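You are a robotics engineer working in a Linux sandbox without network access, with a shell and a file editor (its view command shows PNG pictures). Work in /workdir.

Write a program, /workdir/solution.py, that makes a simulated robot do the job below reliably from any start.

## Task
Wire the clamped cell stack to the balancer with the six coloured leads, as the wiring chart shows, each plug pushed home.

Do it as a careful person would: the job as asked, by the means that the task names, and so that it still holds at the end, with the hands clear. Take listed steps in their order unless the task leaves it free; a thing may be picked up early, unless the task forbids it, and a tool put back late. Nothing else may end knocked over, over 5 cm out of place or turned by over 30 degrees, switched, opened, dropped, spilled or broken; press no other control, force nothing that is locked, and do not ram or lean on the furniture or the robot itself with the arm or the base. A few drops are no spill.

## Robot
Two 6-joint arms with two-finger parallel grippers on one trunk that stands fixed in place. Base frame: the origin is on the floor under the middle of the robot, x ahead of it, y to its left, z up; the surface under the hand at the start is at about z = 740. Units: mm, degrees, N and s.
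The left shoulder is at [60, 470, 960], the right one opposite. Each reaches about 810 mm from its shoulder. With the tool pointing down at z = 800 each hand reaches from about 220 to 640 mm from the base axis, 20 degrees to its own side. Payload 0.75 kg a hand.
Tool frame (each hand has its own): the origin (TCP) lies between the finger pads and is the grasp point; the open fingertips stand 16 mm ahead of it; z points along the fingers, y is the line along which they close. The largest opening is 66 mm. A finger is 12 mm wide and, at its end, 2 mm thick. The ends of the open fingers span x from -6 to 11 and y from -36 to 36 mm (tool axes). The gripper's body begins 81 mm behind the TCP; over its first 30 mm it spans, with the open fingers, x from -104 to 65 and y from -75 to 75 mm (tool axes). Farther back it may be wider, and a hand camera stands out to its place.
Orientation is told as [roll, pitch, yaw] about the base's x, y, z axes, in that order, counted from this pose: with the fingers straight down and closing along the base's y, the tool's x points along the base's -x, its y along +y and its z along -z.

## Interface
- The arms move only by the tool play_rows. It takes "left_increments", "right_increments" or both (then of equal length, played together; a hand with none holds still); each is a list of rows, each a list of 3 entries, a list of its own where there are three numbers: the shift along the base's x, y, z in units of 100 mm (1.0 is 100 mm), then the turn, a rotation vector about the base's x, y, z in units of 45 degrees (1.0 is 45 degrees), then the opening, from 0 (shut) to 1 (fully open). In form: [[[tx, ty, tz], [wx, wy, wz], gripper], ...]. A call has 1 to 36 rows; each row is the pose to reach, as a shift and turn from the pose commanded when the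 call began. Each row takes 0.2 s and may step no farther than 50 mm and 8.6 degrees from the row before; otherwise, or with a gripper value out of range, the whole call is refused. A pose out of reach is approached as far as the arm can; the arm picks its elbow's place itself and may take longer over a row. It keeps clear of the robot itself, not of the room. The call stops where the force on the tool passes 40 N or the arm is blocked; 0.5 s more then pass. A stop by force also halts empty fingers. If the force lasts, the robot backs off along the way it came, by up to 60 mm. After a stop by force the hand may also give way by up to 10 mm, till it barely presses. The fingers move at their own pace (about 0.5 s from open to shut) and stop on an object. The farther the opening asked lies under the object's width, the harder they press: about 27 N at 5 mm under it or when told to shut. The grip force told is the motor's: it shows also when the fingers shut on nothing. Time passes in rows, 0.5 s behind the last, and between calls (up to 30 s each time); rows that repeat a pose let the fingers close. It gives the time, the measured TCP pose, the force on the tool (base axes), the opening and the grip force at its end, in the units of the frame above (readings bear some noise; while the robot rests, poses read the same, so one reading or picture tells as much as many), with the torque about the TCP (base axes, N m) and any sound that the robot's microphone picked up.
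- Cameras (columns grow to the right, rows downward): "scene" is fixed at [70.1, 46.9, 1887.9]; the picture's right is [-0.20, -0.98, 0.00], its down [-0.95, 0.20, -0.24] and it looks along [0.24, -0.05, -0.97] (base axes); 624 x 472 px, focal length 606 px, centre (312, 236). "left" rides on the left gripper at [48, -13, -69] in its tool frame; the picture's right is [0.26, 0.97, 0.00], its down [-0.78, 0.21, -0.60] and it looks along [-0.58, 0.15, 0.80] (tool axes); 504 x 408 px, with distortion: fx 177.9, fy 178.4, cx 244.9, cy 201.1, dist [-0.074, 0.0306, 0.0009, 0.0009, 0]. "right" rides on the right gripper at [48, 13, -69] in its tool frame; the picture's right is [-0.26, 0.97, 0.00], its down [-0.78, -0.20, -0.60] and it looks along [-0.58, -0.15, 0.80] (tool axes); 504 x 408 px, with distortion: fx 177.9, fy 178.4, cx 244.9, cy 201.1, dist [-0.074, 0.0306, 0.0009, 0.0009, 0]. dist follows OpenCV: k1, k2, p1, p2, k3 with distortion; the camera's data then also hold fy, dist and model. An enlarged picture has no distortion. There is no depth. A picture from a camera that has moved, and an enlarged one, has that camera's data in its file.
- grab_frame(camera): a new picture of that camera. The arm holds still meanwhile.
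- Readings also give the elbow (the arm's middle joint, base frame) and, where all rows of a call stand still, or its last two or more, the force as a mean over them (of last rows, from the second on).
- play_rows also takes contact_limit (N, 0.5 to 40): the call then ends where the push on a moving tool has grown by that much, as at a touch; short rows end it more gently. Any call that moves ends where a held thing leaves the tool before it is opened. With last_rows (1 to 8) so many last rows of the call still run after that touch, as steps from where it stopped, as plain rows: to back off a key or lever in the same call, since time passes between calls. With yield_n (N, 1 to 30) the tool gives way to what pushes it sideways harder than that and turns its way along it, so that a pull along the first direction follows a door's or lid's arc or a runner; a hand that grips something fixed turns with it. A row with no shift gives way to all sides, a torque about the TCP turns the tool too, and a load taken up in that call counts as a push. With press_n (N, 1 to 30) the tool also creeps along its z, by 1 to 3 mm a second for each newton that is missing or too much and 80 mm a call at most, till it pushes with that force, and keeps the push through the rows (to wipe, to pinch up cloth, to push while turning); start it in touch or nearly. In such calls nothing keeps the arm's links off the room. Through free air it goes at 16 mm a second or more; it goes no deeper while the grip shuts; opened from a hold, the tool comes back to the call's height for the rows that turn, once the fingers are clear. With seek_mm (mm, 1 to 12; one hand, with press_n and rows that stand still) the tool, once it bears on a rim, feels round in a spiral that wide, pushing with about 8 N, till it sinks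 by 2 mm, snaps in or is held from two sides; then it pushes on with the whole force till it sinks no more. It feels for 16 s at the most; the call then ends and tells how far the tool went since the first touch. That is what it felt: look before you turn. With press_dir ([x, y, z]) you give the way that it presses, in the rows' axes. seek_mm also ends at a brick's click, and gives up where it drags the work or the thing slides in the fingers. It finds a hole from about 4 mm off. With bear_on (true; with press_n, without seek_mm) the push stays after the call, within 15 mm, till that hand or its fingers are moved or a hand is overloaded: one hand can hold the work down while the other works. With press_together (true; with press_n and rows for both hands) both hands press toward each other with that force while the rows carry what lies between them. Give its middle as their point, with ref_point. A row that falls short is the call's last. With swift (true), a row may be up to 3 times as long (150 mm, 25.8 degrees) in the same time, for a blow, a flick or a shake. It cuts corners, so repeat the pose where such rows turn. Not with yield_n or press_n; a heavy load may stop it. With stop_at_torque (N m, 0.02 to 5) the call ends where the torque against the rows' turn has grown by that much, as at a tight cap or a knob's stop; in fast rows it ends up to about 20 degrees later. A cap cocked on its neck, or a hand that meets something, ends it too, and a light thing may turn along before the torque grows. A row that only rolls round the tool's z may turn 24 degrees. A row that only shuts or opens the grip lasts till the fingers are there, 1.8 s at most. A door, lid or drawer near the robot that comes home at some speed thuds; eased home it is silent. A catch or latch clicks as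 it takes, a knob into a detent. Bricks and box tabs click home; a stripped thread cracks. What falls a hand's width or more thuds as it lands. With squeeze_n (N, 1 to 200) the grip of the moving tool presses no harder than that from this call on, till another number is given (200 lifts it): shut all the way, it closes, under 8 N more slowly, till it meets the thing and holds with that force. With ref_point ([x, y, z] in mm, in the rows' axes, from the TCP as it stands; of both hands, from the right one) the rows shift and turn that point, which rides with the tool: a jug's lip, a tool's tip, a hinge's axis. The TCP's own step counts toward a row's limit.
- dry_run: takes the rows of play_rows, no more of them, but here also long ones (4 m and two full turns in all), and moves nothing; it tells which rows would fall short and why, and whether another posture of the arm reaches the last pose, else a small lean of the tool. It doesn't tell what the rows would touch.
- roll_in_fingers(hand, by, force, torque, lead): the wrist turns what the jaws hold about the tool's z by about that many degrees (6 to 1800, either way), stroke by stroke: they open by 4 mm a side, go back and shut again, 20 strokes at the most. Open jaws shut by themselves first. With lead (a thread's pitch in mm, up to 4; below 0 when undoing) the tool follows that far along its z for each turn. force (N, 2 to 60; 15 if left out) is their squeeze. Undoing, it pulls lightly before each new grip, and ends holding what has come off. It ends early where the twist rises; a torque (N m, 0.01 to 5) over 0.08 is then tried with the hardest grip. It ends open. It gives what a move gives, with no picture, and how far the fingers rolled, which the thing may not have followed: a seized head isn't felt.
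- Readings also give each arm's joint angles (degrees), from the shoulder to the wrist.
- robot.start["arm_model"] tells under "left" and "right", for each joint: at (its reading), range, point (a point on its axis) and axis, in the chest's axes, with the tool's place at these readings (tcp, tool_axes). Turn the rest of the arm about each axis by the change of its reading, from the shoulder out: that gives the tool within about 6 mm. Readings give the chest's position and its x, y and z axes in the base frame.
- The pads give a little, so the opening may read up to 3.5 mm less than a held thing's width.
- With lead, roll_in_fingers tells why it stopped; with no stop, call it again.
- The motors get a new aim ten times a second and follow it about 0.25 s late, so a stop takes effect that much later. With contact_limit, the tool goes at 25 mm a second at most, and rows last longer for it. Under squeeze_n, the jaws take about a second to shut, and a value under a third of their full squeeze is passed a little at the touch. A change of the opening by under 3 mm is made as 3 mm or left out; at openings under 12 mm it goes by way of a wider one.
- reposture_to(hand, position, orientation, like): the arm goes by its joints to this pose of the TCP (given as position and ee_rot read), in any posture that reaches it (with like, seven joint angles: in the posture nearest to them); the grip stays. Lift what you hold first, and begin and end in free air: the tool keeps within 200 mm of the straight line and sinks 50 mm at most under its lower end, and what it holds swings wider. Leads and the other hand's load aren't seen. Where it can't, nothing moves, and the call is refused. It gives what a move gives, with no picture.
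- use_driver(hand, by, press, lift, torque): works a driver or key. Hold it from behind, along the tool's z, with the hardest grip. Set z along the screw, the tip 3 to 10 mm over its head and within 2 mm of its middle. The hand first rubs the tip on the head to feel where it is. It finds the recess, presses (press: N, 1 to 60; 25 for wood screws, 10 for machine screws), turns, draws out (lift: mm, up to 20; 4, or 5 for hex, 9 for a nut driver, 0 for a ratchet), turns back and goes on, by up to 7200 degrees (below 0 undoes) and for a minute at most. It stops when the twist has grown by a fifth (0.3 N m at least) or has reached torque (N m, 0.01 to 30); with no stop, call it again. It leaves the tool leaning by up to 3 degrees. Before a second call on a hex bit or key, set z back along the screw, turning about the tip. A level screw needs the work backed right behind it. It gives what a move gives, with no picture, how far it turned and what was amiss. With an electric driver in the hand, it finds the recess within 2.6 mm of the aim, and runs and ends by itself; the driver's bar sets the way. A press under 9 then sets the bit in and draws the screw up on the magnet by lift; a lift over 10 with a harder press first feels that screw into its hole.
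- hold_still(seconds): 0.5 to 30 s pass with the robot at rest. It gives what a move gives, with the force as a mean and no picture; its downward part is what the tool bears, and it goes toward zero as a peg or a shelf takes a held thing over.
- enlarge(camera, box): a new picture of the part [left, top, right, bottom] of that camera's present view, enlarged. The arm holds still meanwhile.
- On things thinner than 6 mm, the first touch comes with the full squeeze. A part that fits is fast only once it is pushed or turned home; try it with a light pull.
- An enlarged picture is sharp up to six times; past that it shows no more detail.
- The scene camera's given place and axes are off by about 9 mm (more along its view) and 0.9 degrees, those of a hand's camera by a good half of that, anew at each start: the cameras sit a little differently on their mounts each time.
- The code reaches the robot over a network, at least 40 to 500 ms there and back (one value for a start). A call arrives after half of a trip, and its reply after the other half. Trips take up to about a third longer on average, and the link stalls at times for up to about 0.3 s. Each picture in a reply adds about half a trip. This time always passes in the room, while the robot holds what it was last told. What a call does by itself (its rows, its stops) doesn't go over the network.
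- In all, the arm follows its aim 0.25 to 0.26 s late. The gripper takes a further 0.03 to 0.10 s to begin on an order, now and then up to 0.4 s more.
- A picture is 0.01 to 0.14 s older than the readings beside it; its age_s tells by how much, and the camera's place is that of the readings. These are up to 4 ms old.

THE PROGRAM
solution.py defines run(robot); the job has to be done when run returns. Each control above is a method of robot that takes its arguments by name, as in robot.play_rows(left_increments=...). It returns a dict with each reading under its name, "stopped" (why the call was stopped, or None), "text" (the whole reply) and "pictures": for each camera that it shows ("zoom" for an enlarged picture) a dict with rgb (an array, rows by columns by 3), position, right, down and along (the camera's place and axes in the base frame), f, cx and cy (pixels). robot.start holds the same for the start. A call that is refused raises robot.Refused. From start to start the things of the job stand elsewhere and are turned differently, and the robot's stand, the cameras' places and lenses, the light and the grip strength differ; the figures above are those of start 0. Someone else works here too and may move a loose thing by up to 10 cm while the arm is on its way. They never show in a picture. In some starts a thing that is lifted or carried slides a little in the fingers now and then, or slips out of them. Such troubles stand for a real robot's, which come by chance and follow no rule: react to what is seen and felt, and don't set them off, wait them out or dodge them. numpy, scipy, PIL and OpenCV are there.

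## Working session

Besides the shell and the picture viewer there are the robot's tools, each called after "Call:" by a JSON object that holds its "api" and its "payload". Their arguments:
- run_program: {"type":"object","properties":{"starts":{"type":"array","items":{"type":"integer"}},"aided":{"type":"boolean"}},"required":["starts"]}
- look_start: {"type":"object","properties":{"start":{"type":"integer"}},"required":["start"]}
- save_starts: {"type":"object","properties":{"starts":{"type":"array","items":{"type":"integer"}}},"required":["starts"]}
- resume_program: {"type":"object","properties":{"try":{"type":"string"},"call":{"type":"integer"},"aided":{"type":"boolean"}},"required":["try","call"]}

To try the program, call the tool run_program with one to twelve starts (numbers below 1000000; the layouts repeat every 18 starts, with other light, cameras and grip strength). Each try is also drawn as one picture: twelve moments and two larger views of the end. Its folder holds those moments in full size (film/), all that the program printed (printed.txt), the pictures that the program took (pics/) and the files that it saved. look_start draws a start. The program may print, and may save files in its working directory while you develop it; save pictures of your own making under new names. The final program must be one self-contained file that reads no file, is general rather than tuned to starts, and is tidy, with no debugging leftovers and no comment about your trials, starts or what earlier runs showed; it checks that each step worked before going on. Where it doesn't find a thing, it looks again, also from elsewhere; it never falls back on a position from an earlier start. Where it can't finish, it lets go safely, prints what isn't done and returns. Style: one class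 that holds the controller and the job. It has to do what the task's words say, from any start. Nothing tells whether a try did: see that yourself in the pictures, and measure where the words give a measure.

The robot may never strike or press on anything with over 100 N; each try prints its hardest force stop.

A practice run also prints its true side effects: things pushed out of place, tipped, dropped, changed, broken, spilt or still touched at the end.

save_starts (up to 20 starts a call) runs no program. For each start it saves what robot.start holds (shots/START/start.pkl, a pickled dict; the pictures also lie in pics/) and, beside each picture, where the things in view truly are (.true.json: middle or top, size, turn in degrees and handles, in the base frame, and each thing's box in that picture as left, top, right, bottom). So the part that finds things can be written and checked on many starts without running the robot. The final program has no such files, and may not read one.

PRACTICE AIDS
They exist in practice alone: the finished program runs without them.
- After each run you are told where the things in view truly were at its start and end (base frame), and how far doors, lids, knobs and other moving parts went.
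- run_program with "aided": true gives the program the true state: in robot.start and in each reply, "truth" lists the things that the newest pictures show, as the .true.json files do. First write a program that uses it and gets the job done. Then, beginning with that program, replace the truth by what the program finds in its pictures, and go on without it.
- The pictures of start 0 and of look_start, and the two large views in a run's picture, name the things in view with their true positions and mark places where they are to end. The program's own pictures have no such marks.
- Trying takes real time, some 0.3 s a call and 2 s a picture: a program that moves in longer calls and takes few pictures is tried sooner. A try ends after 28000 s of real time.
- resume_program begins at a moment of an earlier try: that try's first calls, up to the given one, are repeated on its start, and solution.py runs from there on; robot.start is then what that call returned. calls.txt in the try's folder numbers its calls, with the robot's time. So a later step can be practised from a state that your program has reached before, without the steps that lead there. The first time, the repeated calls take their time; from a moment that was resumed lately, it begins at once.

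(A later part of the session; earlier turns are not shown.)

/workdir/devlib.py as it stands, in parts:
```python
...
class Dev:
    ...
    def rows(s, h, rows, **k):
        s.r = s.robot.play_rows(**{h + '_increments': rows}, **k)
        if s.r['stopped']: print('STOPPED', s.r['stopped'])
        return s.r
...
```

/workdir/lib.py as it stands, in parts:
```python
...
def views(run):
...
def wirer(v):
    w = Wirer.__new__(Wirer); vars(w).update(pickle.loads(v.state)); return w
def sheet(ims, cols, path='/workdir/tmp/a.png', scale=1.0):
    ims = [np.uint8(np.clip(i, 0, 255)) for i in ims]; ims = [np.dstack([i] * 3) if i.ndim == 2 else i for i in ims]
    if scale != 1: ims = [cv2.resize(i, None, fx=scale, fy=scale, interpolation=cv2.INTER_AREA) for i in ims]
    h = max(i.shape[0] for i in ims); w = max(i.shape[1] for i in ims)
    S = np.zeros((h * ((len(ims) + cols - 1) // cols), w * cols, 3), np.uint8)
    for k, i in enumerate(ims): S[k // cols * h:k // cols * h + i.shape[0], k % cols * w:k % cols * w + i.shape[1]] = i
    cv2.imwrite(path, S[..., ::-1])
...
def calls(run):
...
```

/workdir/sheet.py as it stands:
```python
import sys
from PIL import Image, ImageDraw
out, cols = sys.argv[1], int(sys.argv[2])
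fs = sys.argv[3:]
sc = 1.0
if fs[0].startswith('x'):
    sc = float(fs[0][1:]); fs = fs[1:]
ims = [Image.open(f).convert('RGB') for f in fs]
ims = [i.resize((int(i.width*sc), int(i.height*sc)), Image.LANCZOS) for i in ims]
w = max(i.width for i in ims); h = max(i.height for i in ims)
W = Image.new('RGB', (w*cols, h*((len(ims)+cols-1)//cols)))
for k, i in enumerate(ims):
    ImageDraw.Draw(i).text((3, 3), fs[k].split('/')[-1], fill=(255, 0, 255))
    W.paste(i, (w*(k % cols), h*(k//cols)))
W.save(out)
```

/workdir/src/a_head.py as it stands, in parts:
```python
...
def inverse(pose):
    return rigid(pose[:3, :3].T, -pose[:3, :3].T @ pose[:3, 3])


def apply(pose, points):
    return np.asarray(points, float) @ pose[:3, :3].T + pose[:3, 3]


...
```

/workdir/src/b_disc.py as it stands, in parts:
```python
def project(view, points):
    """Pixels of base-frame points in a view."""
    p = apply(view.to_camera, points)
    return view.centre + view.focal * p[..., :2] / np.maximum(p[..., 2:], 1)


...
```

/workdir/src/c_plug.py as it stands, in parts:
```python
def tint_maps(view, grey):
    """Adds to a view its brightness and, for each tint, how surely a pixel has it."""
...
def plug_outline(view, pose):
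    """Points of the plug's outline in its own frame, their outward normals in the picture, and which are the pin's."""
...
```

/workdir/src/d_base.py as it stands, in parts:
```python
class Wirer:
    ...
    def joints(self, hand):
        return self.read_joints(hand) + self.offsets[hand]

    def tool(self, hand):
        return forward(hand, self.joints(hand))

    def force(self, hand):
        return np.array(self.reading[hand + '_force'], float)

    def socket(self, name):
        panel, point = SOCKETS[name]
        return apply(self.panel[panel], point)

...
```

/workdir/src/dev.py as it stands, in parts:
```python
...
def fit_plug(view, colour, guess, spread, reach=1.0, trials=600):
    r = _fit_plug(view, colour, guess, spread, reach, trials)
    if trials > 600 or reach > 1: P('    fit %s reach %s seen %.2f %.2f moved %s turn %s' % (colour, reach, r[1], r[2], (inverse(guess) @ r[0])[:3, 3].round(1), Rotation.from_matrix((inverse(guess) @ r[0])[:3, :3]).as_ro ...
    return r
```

```bash
cd /workdir && cat > tipl.py <<'E'
# tipl.py RUN hand socket lo hi : tip relative to the socket for each call
from lib import *
run, h, s, lo, hi = sys.argv[1:4] + [int(a) for a in sys.argv[4:6]]
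V = views(run); C = calls(run)
for n in range(lo, hi + 1):
    k, kw, r = C[n]
    if k == 'enlarge': continue
    v = [v for v in V if v.n > n and wirer(v).held[h]]; v = v[0] if v else V[-1]; w = wirer(v); w.reading = r
    T = w.tool(h) @ w.held[h].pose; rows = kw.get(h + '_increments')
    print(n, (apply(T, 32 * Z) - w.socket(s)).round(1), 'tilt', np.degrees(T[:2, 2]).round(1), 'cmd', rows and (np.array(rows[-1][0]) * 100).round(1), rows and (np.array(rows[-1][1]) * 45).round(1), kw.get('press_n', ''), 'F', w.force(h).round(0), 'q', w.joints(h).round(1))
E
python3 tipl.py 022_start3 left B3 97 125; python3 show.py 022_start3 99 112 126 s=0.9; cp tmp/a.png tmp/b.png; python3 show.py 022_start2 120 133 147 s=0.9; cp tmp/a.png tmp/c.png;  python3 show.py 022_start6 89 91 99 s=0.9; python3 sheet.py tmp/a.png 1 tmp/b.png tmp/c.png tmp/a.png
```

```text
97 [-4.5  8.9 44.5] tilt [0.2 1.7] cmd [  71.  -105.1 -143.4] [ 3.2  2.6 61.1]  F [-5.  9.  0.] q [ 60.4  32.7  75.8 -51.1  58.3  83.5]
98 [-1.9 -1.7 21.7] tilt [0.1 0.3] cmd [  4.6  -7.5 -22.4] [-1.7  0.2 -0.3]  F [-5.  9.  1.] q [ 60.5  35.4  75.5 -52.1  55.6  86.5]
100 [ 6.  -1.1 19.7] tilt [ 0.3 -0.9] cmd [ 2.4  1.6 -7.9] [-0.1 -2.7  1.2]  F [0. 0. 2.] q [ 60.4  36.2  76.2 -56.4  55.   91.6]
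101 [3.3 0.9 9.4] tilt [-0.5 -0.6] cmd [ -3.3   0.9 -10.4] [0.2 1.5 0.2]  F [0. 1. 2.] q [ 60.5  36.8  76.7 -56.2  54.8  92.2]
102 [ 0.5 -0.5  5.2] tilt [-1.2 -1. ] cmd [-1.3 -0.8 -3.8] [-0.2  0.6 -0.1]  F [-1. -0.  3.] q [ 60.5  36.7  77.3 -55.7  54.   92.3]
103 [ 0.6 -1.1  3.6] tilt [-1.1 -1. ] cmd [ 0.8  0.4 -2.7] [ 0.1 -0.3  0.1]  F [-1.  1.  3.] q [ 60.6  37.   77.2 -55.9  54.   92.7]
104 [ 1.2 -1.2  3.6] tilt [-0.7 -1. ] cmd [ 0.7  0.9 -1.1] [ 0.2 -0.3  0.2]  F [-1.  0.  5.] q [ 60.6  37.1  77.2 -56.3  54.1  93.1]
105 [ 1.3 -1.3  3.5] tilt [-0.6 -0.9] cmd [ 0.3  1.  -1.1] [ 0.2 -0.1  0.2]  F [-1.  1.  6.] q [ 60.7  37.1  77.3 -56.6  54.   93.2]
106 [ 1.2 -1.3  3.5] tilt [-0.4 -0.8] cmd [ 0.2  1.1 -1. ] [ 0.2 -0.1  0.2]  F [-2.  3.  6.] q [ 60.8  37.2  77.3 -56.9  54.2  93.5]
107 [ 1.3 -1.2  3.4] tilt [ 0.1 -0.7] cmd [ 0.2  1.  -1. ] [ 0.2 -0.1  0.2]  F [-0. -1.  6.] q [ 60.9  37.3  77.4 -57.6  54.4  94.2]
108 [ 1.3 -0.9  3.4] tilt [ 0.3 -0.6] cmd [ 0.2  1.  -1. ] [ 0.2 -0.1  0.2]  F [ 1. -4.  6.] q [ 61.   37.2  77.7 -58.   54.3  94.4]
109 [ 1.3 -0.3  3.4] tilt [ 0.4 -0.5] cmd [ 0.2  0.8 -0.9] [ 0.2 -0.1  0.2]  F [-2.  3.  6.] q [ 61.   37.3  77.6 -58.1  54.5  94.5]
110 [ 3.  -0.4  3.2] tilt [ 1.2 -0.7] cmd [ -0.  -0. -10.] [0. 0. 0.]  F [-1.  0. 12.] q [ 61.1  37.5  77.8 -59.3  54.5  95.9]
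111 [ 6.2 -1.1  2.9] tilt [ 2.1 -0.8] cmd [0. 0. 0.] [0. 0. 0.] 15 F [-4.  4. 16.] q [ 61.   37.7  77.9 -60.5  54.1  96.7]
113 [2.1 6.3 0.4] tilt [-3.8  1.3] cmd [ 0.  0. 34.] [0. 0. 0.]  F [ 0. -1. -1.] q [ 61.   37.3  77.3 -57.   55.9  92.8]
114 [3.2 2.9 8.6] tilt [-1.   0.5] cmd [-3.5 -4.6 12.7] [-1.4 -3.8 -2.1]  F [  6. -11.  -3.] q [ 61.5  35.9  79.8 -61.3  54.1  96.3]
115 [ 2.2 -0.6  7.5] tilt [-1.1 -0.2] cmd [-1.  -2.3 -1.5] [-0.5  0.5 -0.5]  F [  6. -10.  -4.] q [ 61.5  35.8  80.2 -61.3  52.9  96.4]
116 [1.6 0.2 7.1] tilt [-1.3 -0.1] cmd [-0.4  0.6 -2. ] [0.1 0.2 0.1]  F [ 5. -9. -3.] q [ 61.6  35.9  80.1 -61.   53.3  96.4]
117 [ 1.9 -0.6  7.1] tilt [-1.2 -0.5] cmd [ 0.1 -0.1 -4.6] [-0. -0. -0.]  F [ 4. -8. -1.] q [ 61.5  35.8  80.3 -61.3  52.9  96.9]
118 [ 1.7 -0.3  5.4] tilt [-1.1 -0.6] cmd [-0.1  0.6 -4.6] [0.1 0.1 0.1]  F [ 2. -1.  1.] q [ 61.6  35.8  80.6 -61.7  52.7  97.5]
119 [ 1.6 -0.4  5.3] tilt [-1.2 -0.8] cmd [ 0.   0.4 -3. ] [ 0.1 -0.   0.1]  F [-0. -1.  1.] q [ 61.5  35.8  80.6 -61.6  52.7  97.6]
120 [ 1.7 -0.6  4.2] tilt [-1.1 -1. ] cmd [ 0.1  0.4 -2.8] [ 0.1 -0.   0.1]  F [ 1. -2.  3.] q [ 61.5  35.8  80.8 -61.9  52.4  98.2]
121 [ 1.9 -0.3  4. ] tilt [-1. -1.] cmd [ 0.   0.5 -1.7] [ 0.1 -0.   0.1]  F [ 1. -1.  3.] q [ 61.5  35.9  81.  -62.1  52.4  98.4]
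122 [1.5 0.7 2.4] tilt [-1.  -0.9] cmd [-0.2  0.3 -1.5] [0.1 0.1 0.1]  F [-0.  0.  3.] q [ 61.6  35.9  81.2 -62.3  52.5  98.7]
123 [1.7 1.1 1.7] tilt [-1.  -0.8] cmd [ 0.2 -0.5  0.3] [-0.1 -0.1 -0.1]  F [-1.  2.  4.] q [ 61.5  36.   81.2 -62.3  52.4  98.7]
124 [ 3.5 -0.1  0.4] tilt [-0.1 -0.9] cmd [ -0.  -0. -10.] [0. 0. 0.]  F [-4.  5.  8.] q [ 61.7  36.5  81.1 -63.7  52.5 100.1]
125 [ 7.9 -2.5 -0.1] tilt [ 1.3 -1.3] cmd [0. 0. 0.] [0. 0. 0.] 15 F [-4.  4. 16.] q [ 61.6  37.1  81.1 -65.8  52.1 102. ]
3
3
3
```

View /workdir/tmp/a.png

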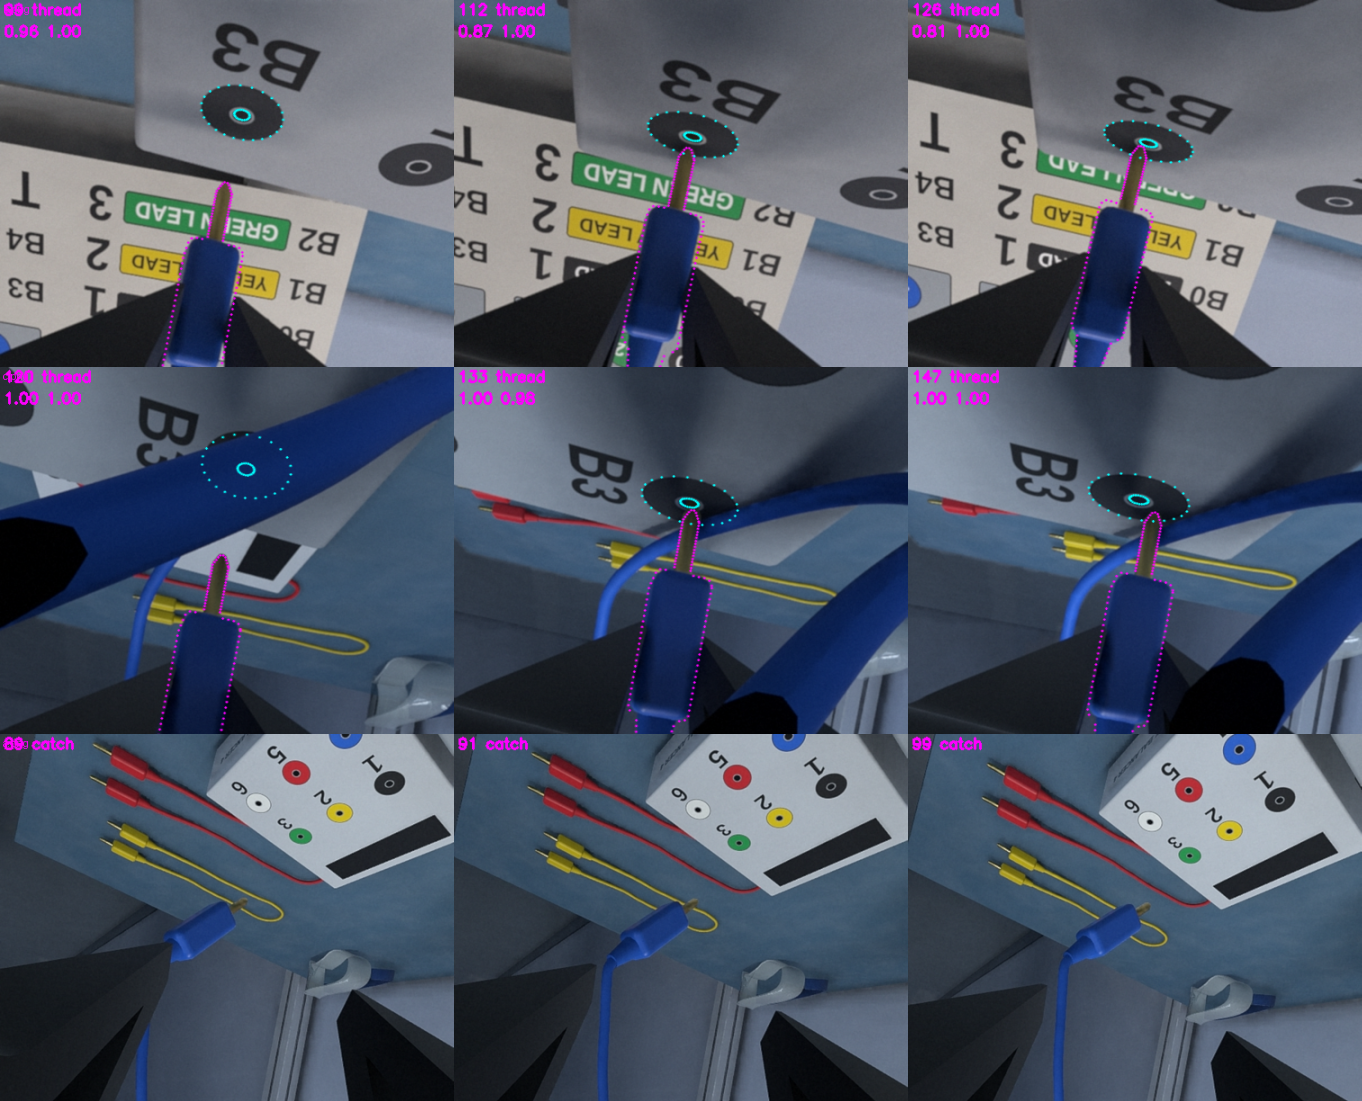

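```bash
cd /workdir && python3 - <<'E'
from lib import *
V=views('022_start3'); print([t for t in V[-1].truth if t['name'].endswith('plug')][:2])
ims=[]
for run,n in (('022_start3',96),('020_start2',81),('020_start2',153),('020_start6',83)):
    v=[v for v in views(run) if v.n==n][0]; w=wirer(v); L=w.held[v.hand]; tint_maps(v,w.grey[v.hand])
    pose=v.tool@L.pose
    p2=pose
    for k in range(4): p2,b,p=fit_plug(v,L.colour,p2,(1.2,3,2,3,.5,2))
    print(run,n,(inverse(pose)@p2)[:3,3], Rotation.from_matrix((inverse(pose)@p2)[:3,:3]).as_rotvec(degrees=True),b,p)
    c=np.int32(project(v,apply(pose,4*Z))); k=2.4
    x0,y0=max(c[0]-75,0),max(c[1]-165,0)
    im=cv2.resize(np.clip(v.image*1.4,0,255)[y0:y0+330,x0:x0+150],None,fx=k,fy=k,interpolation=cv2.INTER_CUBIC); im=np.uint8(np.clip(im,0,255))
    for pp,col in ((pose,(0,255,255)),(p2,(255,0,255))):
        for q in project(v,apply(pp,plug_outline(v,pp)[0])): cv2.circle(im,tuple(np.int32(((q-[x0,y0]+.5)*k-.5)*8)),8,col,-1,cv2.LINE_AA,3)
    ims.append(im)
sheet(ims,4)
E
```

```text
[{'name': 'green plug', 'centre': [312.0, 440.0, 746.0], 'size': [13.0, 13.0, 60.0], 'yaw': -90.0, 'tilt': 90, 'foot_top_z': [740.0, 753.0]}, {'name': 'green plug', 'centre': [312.0, 396.0, 746.0], 'size': [13.0, 13.0, 60.0], 'yaw': -90.0, 'tilt': 90, 'foot_top_z': [740.0, 753.0]}]
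022_start3 96 [-9.39 -0.64  3.  ] [0.34 3.58 2.42] 1.0 1.0
020_start2 81 [-3.15  0.07  0.74] [-0.68  1.14  0.53] 1.0 1.0
020_start2 153 [ 0.81  0.11 -1.23] [ 0.46  0.05 -0.87] 1.0 1.0
020_start6 83 [-0.41 -0.18 -0.53] [0.06 1.22 0.47] 1.0 1.0
```

View /workdir/tmp/a.png

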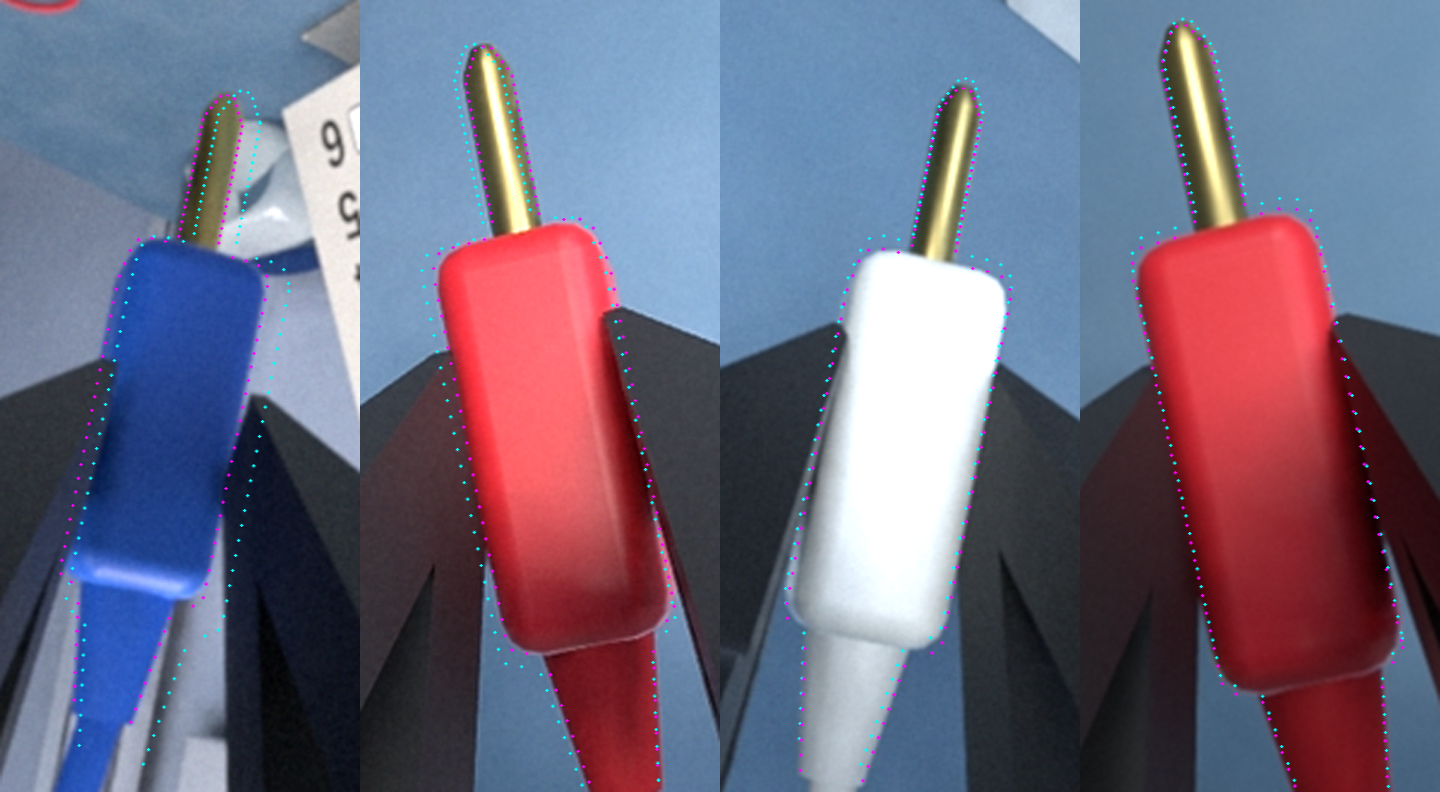

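```bash
cd /workdir; ls; wc -l src/*; cat src/a_head.py src/b_disc.py
```

```text
__pycache__
cal0.py
devlib.py
e1.py
e10.py
e11.py
e2.py
e3.py
e4.py
e5.py
e6.py
e7.py
e8.py
e9.py
lib.py
m1.py
m10.py
m11.py
m12.py
m13.py
m14.py
m15.py
m16.py
m17.py
m18.py
m19.py
m2.py
m3.py
m4.py
m5.py
m6.py
m7.py
m8.py
m9.py
mk.sh
mk2.sh
mode.py
pics
runs
sheet.py
shots
show.py
solution.py
src
src_old_handover
start0
tipl.py
tmp
vis0.py
  208 src/a_head.py
  106 src/b_disc.py
  142 src/c_plug.py
  336 src/d_base.py
   74 src/dev.py
   58 src/e_find.py
  193 src/f_take.py
   72 src/g_insert.py
   66 src/h_job.py
   12 src/x1.py
   14 src/x2.py
   19 src/x3.py
   33 src/x4.py
 1333 total
"""Wires the cell stack to the balancer with the six coloured leads.

The arms are first calibrated against the two socket panels. Each plug is then found with a hand
camera, taken by its body, set over its socket by sight, pushed home and checked. Plugs that the
inserting arm cannot take are passed over by the other hand or first laid down in a better place.
Lengths are in mm and angles in degrees; poses are 4 x 4 matrices in the base frame.
"""
import itertools
from types import SimpleNamespace

import cv2
import numpy as np
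from scipy import ndimage
from scipy.optimize import least_squares
from scipy.spatial.transform import Rotation

X, Y, Z = np.eye(3)
SIDE = {'left': 1.0, 'right': -1.0}
OTHER = {'left': 'right', 'right': 'left'}

# The wiring chart: lead colour -> (socket on the stack, socket on the balancer).
WIRING = {'black': ('B0', '1'), 'yellow': ('B1', '2'), 'green': ('B2', '3'),
          'blue': ('B3', '4'), 'red': ('B4', '5'), 'white': ('T', '6')}

# Socket panels: names row by row from the far left, pitch along x and y, height, outline.
PANELS = {'stack': SimpleNamespace(names=('B1', 'T', 'B3', 'B0', 'B2', 'B4'), pitch=(60, 50), height=122,
                                   low=(-61, -80), high=(57, 80)),
          'balancer': SimpleNamespace(names=('1', '2', '3', '4', '5', '6'), pitch=(50, 45), height=45,
                                      low=(-57, -73), high=(108, 73))}
SOCKETS = {name: (key, np.array([(0.5 - i // 3) * panel.pitch[0], (1 - i % 3) * panel.pitch[1], 0.0]))
           for key, panel in PANELS.items() for i, name in enumerate(panel.names)}
DISC_RADIUS = 10.6
TABLE_HEIGHT = 740.0
MAP_CORNER = (100, -900)

# Plug frame: origin in the middle of the body, z along the pin.
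PLUG_HALF, PLUG_FACE, PLUG_TIP, PLUG_TAIL = 6.5, 16.0, 32.0, -28.0
CABLE_LENGTH = 440.0
BODY_WIDTH = 12.0
HANG_OFFSET, HANG_DROP = 68.0, 469.0

# Tints as (log red/green, log blue/green) against the stack's grey top, with the range of their strength.
TINTS = {'neutral': ((0.02, -0.025), 0, 1.5), 'mat': ((-0.2, 0.135), 0.85, 1.3), 'brass': ((0.07, -0.32), 0.65, 1.5),
         'green': ((-0.6, -0.44), 0.55, 2), 'blue': ((-0.33, 0.5), 0.72, 2), 'red': ((0.8, 0.02), 0.5, 2),
         'yellow': ((0.15, -0.95), 0.75, 2)}

JOINT_RANGE = np.array([[-175, 175], [-104, 70], [20, 178], [-175, 175], [12, 126], [-175, 175]], float)
FULL_OPENING = 66.0
WRIST_LENGTH = 199.7
HOVER = 60.0

# The hand as spheres (x, y, z, radius) in the tool frame; a finger's y counts from its pad.
FINGER = np.array([[x, y, z, r] for xs, y, z, r in (
    ((-1, 6.5), 1, 16, 1.5), ((-3.5, 7.5), 3.5, 8, 2.5), ((-6, 8), 6, -3, 4.5), ((-9, 8), 10.5, -17, 7.5),
    ((-13, 9), 14.5, -33, 10), ((-18, 17), 17, -49, 11.5), ((-10, 10), 17, -66, 13)) for x in xs])
PALM = np.array([[x, y, -85, 16] for x in (-8, 7) for y in range(-63, 64, 21)]
                + [[x, y, z, 9] for x, z in ((-107, -115), (-102, -102), (-69, -117), (-74, -130)) for y in (-15, 15)]
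                + [[-88, 0, -116, 20], [-50, 0, -122, 16], [-10, 0, -115, 34], [0, 0, -150, 36], [0, 0, -190, 38],
                   [55, -16, -81, 14], [32, -8, -86, 8]])


def socket_of(colour, hand):
    """The left hand serves the stack and the right hand the balancer."""
    return WIRING[colour][hand == 'right']


def unit(v):
    return np.asarray(v, float) / np.linalg.norm(v)


def rigid(rotation=np.eye(3), origin=(0, 0, 0)):
    pose = np.eye(4)
    pose[:3, :3], pose[:3, 3] = rotation, origin
    return pose


def shift(v):
    return rigid(origin=v)


def spin(axis, angle):
    """Turn about the x (0), y (1) or z (2) axis."""
    c, s = np.cos(np.radians(angle)), np.sin(np.radians(angle))
    i, j = (axis + 1) % 3, (axis + 2) % 3
    pose = np.eye(4)
    pose[i, i], pose[i, j], pose[j, i], pose[j, j] = c, -s, s, c
    return pose


def nudge(v):
    """Pose from a rotation vector and a shift."""
    return rigid(cv2.Rodrigues(np.radians(np.array(v[:3], float)))[0], v[3:6])


def turn_between(a, b):
    """Rotation vector, in base axes, that takes pose a to pose b."""
    return Rotation.from_matrix(b[:3, :3] @ a[:3, :3].T).as_rotvec(degrees=True)


def apart(a, b):
    return np.linalg.norm(a[:3, 3] - b[:3, 3])


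def inverse(pose):
    return rigid(pose[:3, :3].T, -pose[:3, :3].T @ pose[:3, 3])


def apply(pose, points):
    return np.asarray(points, float) @ pose[:3, :3].T + pose[:3, 3]


def frame(z, x, origin):
    """Pose with its z along z and its x as near to x as can be."""
    z = unit(z)
    y = unit(np.cross(z, x))
    return rigid(np.c_[np.cross(y, z), y, z], origin)


def heading(angle):
    return np.array([np.cos(np.radians(angle)), np.sin(np.radians(angle)), 0.0])


def bearing(v):
    return np.degrees(np.arctan2(v[1], v[0]))


def shoulder(hand):
    return np.array([60.0, 470.0 * SIDE[hand], 960.0])


def arm_chain(hand, q):
    """Elbow, wrist and tool pose at these joint angles."""
    s = SIDE[hand]
    upper = shift(shoulder(hand)) @ spin(2, -s * q[0]) @ spin(1, q[1])
    elbow = upper @ shift((60, 0, 300)) @ spin(1, q[2])
    wrist = elbow @ shift((0, 0, 300)) @ spin(2, -s * q[3]) @ spin(1, q[4]) @ spin(2, -s * q[5])
    return elbow[:3, 3], wrist[:3, 3], wrist @ shift(WRIST_LENGTH * Z)


def forward(hand, q):
    return arm_chain(hand, q)[2]


def backward(hand, pose):
    """Joint angles for a tool pose, or None where it is out of reach."""
    s = SIDE[hand]
    w = apply(pose, -WRIST_LENGTH * Z) - shoulder(hand)
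    upper, skew = np.hypot(60, 300), np.arctan2(60, 300)
    c = (w @ w - upper ** 2 - 300 ** 2) / (2 * upper * 300)
    if abs(c) > 1:
        return None
    bend = np.arccos(c)
    lift = np.arctan2(np.hypot(w[0], w[1]), w[2]) - np.arctan2(300 * np.sin(bend), upper + 300 * np.cos(bend))
    m = inverse(spin(2, bearing(w)) @ spin(1, np.degrees(lift + bend))) @ pose
    return np.degrees([-s * np.arctan2(w[1], w[0]), lift - skew, bend + skew, -s * np.arctan2(m[1, 2], m[0, 2]),
                       np.arccos(np.clip(m[2, 2], -1, 1)), -s * np.arctan2(m[2, 1], -m[2, 0])])


def joint_margin(q):
    return -np.inf if q is None else np.minimum(q - JOINT_RANGE[:, 0], JOINT_RANGE[:, 1] - q).min()


def hand_spheres(hand, opening):
    finger = FINGER + [0, opening / 2, 0, 0]
    return np.vstack([finger, finger * [1, -1, 1, 1], PALM * [1, SIDE[hand], 1, 1]])


def arm_spheres(hand, q, opening):
    """Centres and radii of the spheres that cover hand and forearm."""
    elbow, wrist, pose = arm_chain(hand, q)
    spheres = hand_spheres(hand, opening)
    forearm = wrist + np.linspace(0.13, 1, 7)[:, None] * (elbow - wrist)
    return np.vstack([apply(pose, spheres[:, :3]), forearm]), np.r_[spheres[:, 3], np.full(7, 40.0)]


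def spheres_distance(a, b):
    return (np.linalg.norm(a[0][:, None] - b[0], axis=-1) - a[1][:, None] - b[1]).min()


def box_distance(points, low, high):
    d = np.maximum(np.subtract(low, points), np.subtract(points, high))
    return np.linalg.norm(np.maximum(d, 0), axis=-1) + np.minimum(d.max(-1), 0)


def segment_distance(points, a, b):
    along = np.clip((points - a) @ (b - a) / max((b - a) @ (b - a), 1e-9), 0, 1)
    return np.linalg.norm(points - a - along[..., None] * (b - a), axis=-1)


def camera_mount(hand):
    s = SIDE[hand]
    return frame((-0.5769, 0.1532 * s, 0.8023), (0.2565 * s, 0.9665, 0), (47.9, -12.8 * s, -69.1))


def grip_pose(lean, station, sink, facing=1):
    """Tool pose in the frame of a plug whose x is up.

    The fingers point down and lean toward the pin (facing 1) or the cable (-1); their lowest corner is at that
    station along the plug and sink below its axis.
    """
    c, s = np.cos(np.radians(lean)), np.sin(np.radians(lean))
    pose = frame(s * facing * Z - c * X, s * X + c * facing * Z, station * Z - sink * X)
    return pose @ shift((2 if lean >= 0 else -7.5, 0, -17.5))


AIR_GRIP = grip_pose(42, -1, 7)


def project(view, points):
    """Pixels of base-frame points in a view."""
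    p = apply(view.to_camera, points)
    return view.centre + view.focal * p[..., :2] / np.maximum(p[..., 2:], 1)


def sample(image, pixels):
    pixels = np.asarray(pixels, np.float32)
    return cv2.remap(image, pixels[..., 0], pixels[..., 1], cv2.INTER_LINEAR, borderMode=cv2.BORDER_REPLICATE)


def visible(view, pixels):
    """Which pixels lie in the picture and are not hidden by the fingers."""
    u, v = np.moveaxis(np.round(pixels).astype(int), -1, 0)
    rows, columns = view.free.shape
    inside = (u > 0) & (v > 0) & (u < columns - 1) & (v < rows - 1)
    return inside & view.free[np.clip(v, 0, rows - 1), np.clip(u, 0, columns - 1)]


def finger_mask(view, mount, opening):
    """True where the picture is not covered by the hand's own fingers."""
    sections = [(17.5, -2, 7.5, 0, 2.5), (-32, -22, 18.5, 4, 24), (-48, -28, 27, 6, 27)]
    rings = [[(x, y + opening / 2, z) for x in (x0, x1) for y in (y0, y1)] for z, x0, x1, y0, y1 in sections]
    covered = np.zeros(view.image.shape[:2], np.uint8)
    for sign, k in itertools.product((1, -1), (0, 1)):
        p = apply(inverse(mount), np.array(rings[k] + rings[k + 1]) * [1, sign, 1])
        pixels = view.centre + view.focal * p[:, :2] / np.maximum(p[:, 2:], 1)
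        cv2.fillConvexPoly(covered, cv2.convexHull(np.round(pixels).astype(np.int32)), 1)
    return cv2.distanceTransform(1 - covered, cv2.DIST_L2, 3) > view.focal * 0.012


def socket_points(panel):
    return np.array([SOCKETS[name][1] for name in PANELS[panel].names])


def ring_response(patch):
    """How much each place of a top view (1 mm a pixel) looks like the middle of a socket's disc."""
    patch = cv2.GaussianBlur(patch, (0, 0), 0.8)
    gx, gy = cv2.Sobel(patch, cv2.CV_32F, 1, 0) / 8, cv2.Sobel(patch, cv2.CV_32F, 0, 1) / 8
    strength = (gx * gx + gy * gy).sum(2) + 40
    y, x = np.mgrid[-14:15, -14:15]
    r = np.hypot(x, y) + 1e-6
    ring = np.exp(-0.5 * (r - DISC_RADIUS) ** 2)
    ring = ring / ring.sum() / r ** 2
    return (cv2.filter2D((gx * gx - gy * gy).sum(2) / strength, -1, np.float32(ring * (x * x - y * y)))
            + cv2.filter2D((2 * gx * gy).sum(2) / strength, -1, np.float32(ring * 2 * x * y)))


def match_discs(view, pose, points, span):
    """Rough pixels of a panel's discs within span of where pose puts them, and which were seen."""
    half = (points[0, :2] + span + 20).astype(int)
    x, y = np.mgrid[-half[0]:half[0] + 1, -half[1]:half[1] + 1]
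    pixels = project(view, apply(pose, np.stack([x, y, 0 * x], -1)))
    response = ring_response(sample(view.image, pixels)) * visible(view, pixels)
    tolerant = ndimage.maximum_filter(response, 7)
    best, cells = -np.inf, None
    for scale, angle in itertools.product((0.92, 0.96, 1, 1.04, 1.08), range(-9, 10, 3)):
        corners = np.round(scale * apply(spin(2, angle), points)[:, :2]).astype(int) + half - span
        total = sum(tolerant[i:i + 2 * span + 1, j:j + 2 * span + 1] for i, j in corners)
        if total.max() > best:
            best, cells = total.max(), corners + np.unravel_index(total.argmax(), total.shape)
    for cell in cells:
        low = np.maximum(cell - 5, 0)
        window = response[low[0]:cell[0] + 6, low[1]:cell[1] + 6]
        cell[:] = low + np.unravel_index(window.argmax(), window.shape)
    return pixels[cells[:, 0], cells[:, 1]], response[cells[:, 0], cells[:, 1]] > 0.3


def fit_disc(view, pose, point, reach):
    """Middle of the disc near a point of the panel, in the panel's frame, or None."""
    rays = np.array([heading(a) for a in range(0, 360, 6)])
    radii = np.arange(DISC_RADIUS - reach - 1, DISC_RADIUS + reach + 1.01, 0.1)
    pixels = project(view, apply(pose, point + rays[:, None] * radii[:, None]))
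    slope = ndimage.gaussian_filter1d(sample(view.image, pixels).sum(2), 2.5, axis=1, order=1)[:, 8:-8]
    peak = slope.argmax(1)
    good = visible(view, pixels).all(1) & (slope.max(1) > 4) & (peak > 0) & (peak < slope.shape[1] - 1)
    offsets, design, weights = radii[8:-8][peak] - DISC_RADIUS, np.c_[rays[:, :2], np.ones(len(rays))], good * 1.0
    for tolerance in (1.5, 0.8, 0.5, 0.3, 0.25, 0.25):
        fit = np.linalg.solve(design.T * weights @ design + np.diag([1e-3, 1e-3, 1]), design.T * weights @ offsets)
        weights = good * np.exp(-0.5 * ((offsets - design @ fit) / tolerance) ** 2)
    return point + [fit[0], fit[1], 0] if weights.sum() > 24 else None


def fit_points(view, pose, points, pixels, noise):
    """The pose near the given one that puts the points on the pixels, and the error left."""
    def residual(v):
        return np.r_[(project(view, apply(pose @ nudge(v), points)) - pixels).ravel() / noise, v[:3] / 6, v[3:] / 40]
    fit = least_squares(residual, np.zeros(6), loss='soft_l1')
    return pose @ nudge(fit.x), noise * np.sqrt(np.mean(fit.fun[:-6] ** 2))


def find_panel(view, panel, pose, span):
    """Pose of a socket panel as this view shows it, with the discs seen and their pixels, or None."""
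    points = socket_points(panel)
    pixels, seen = match_discs(view, pose, points, span)
    for reach, noise in ((2.5, 1.5), (1.5, 0.3), (1.5, 0.3), (None, 0.3)):
        if seen.sum() < 4:
            return None
        pose, error = fit_points(view, pose, points[seen], pixels[seen], noise)
        if reach:
            middles = [fit_disc(view, pose, point, reach) for point in points]
            seen = np.array([middle is not None for middle in middles])
            pixels = project(view, apply(pose, [p if m is None else m for p, m in zip(points, middles)]))
    return (pose, points[seen], pixels[seen]) if error < 0.3 else None
```

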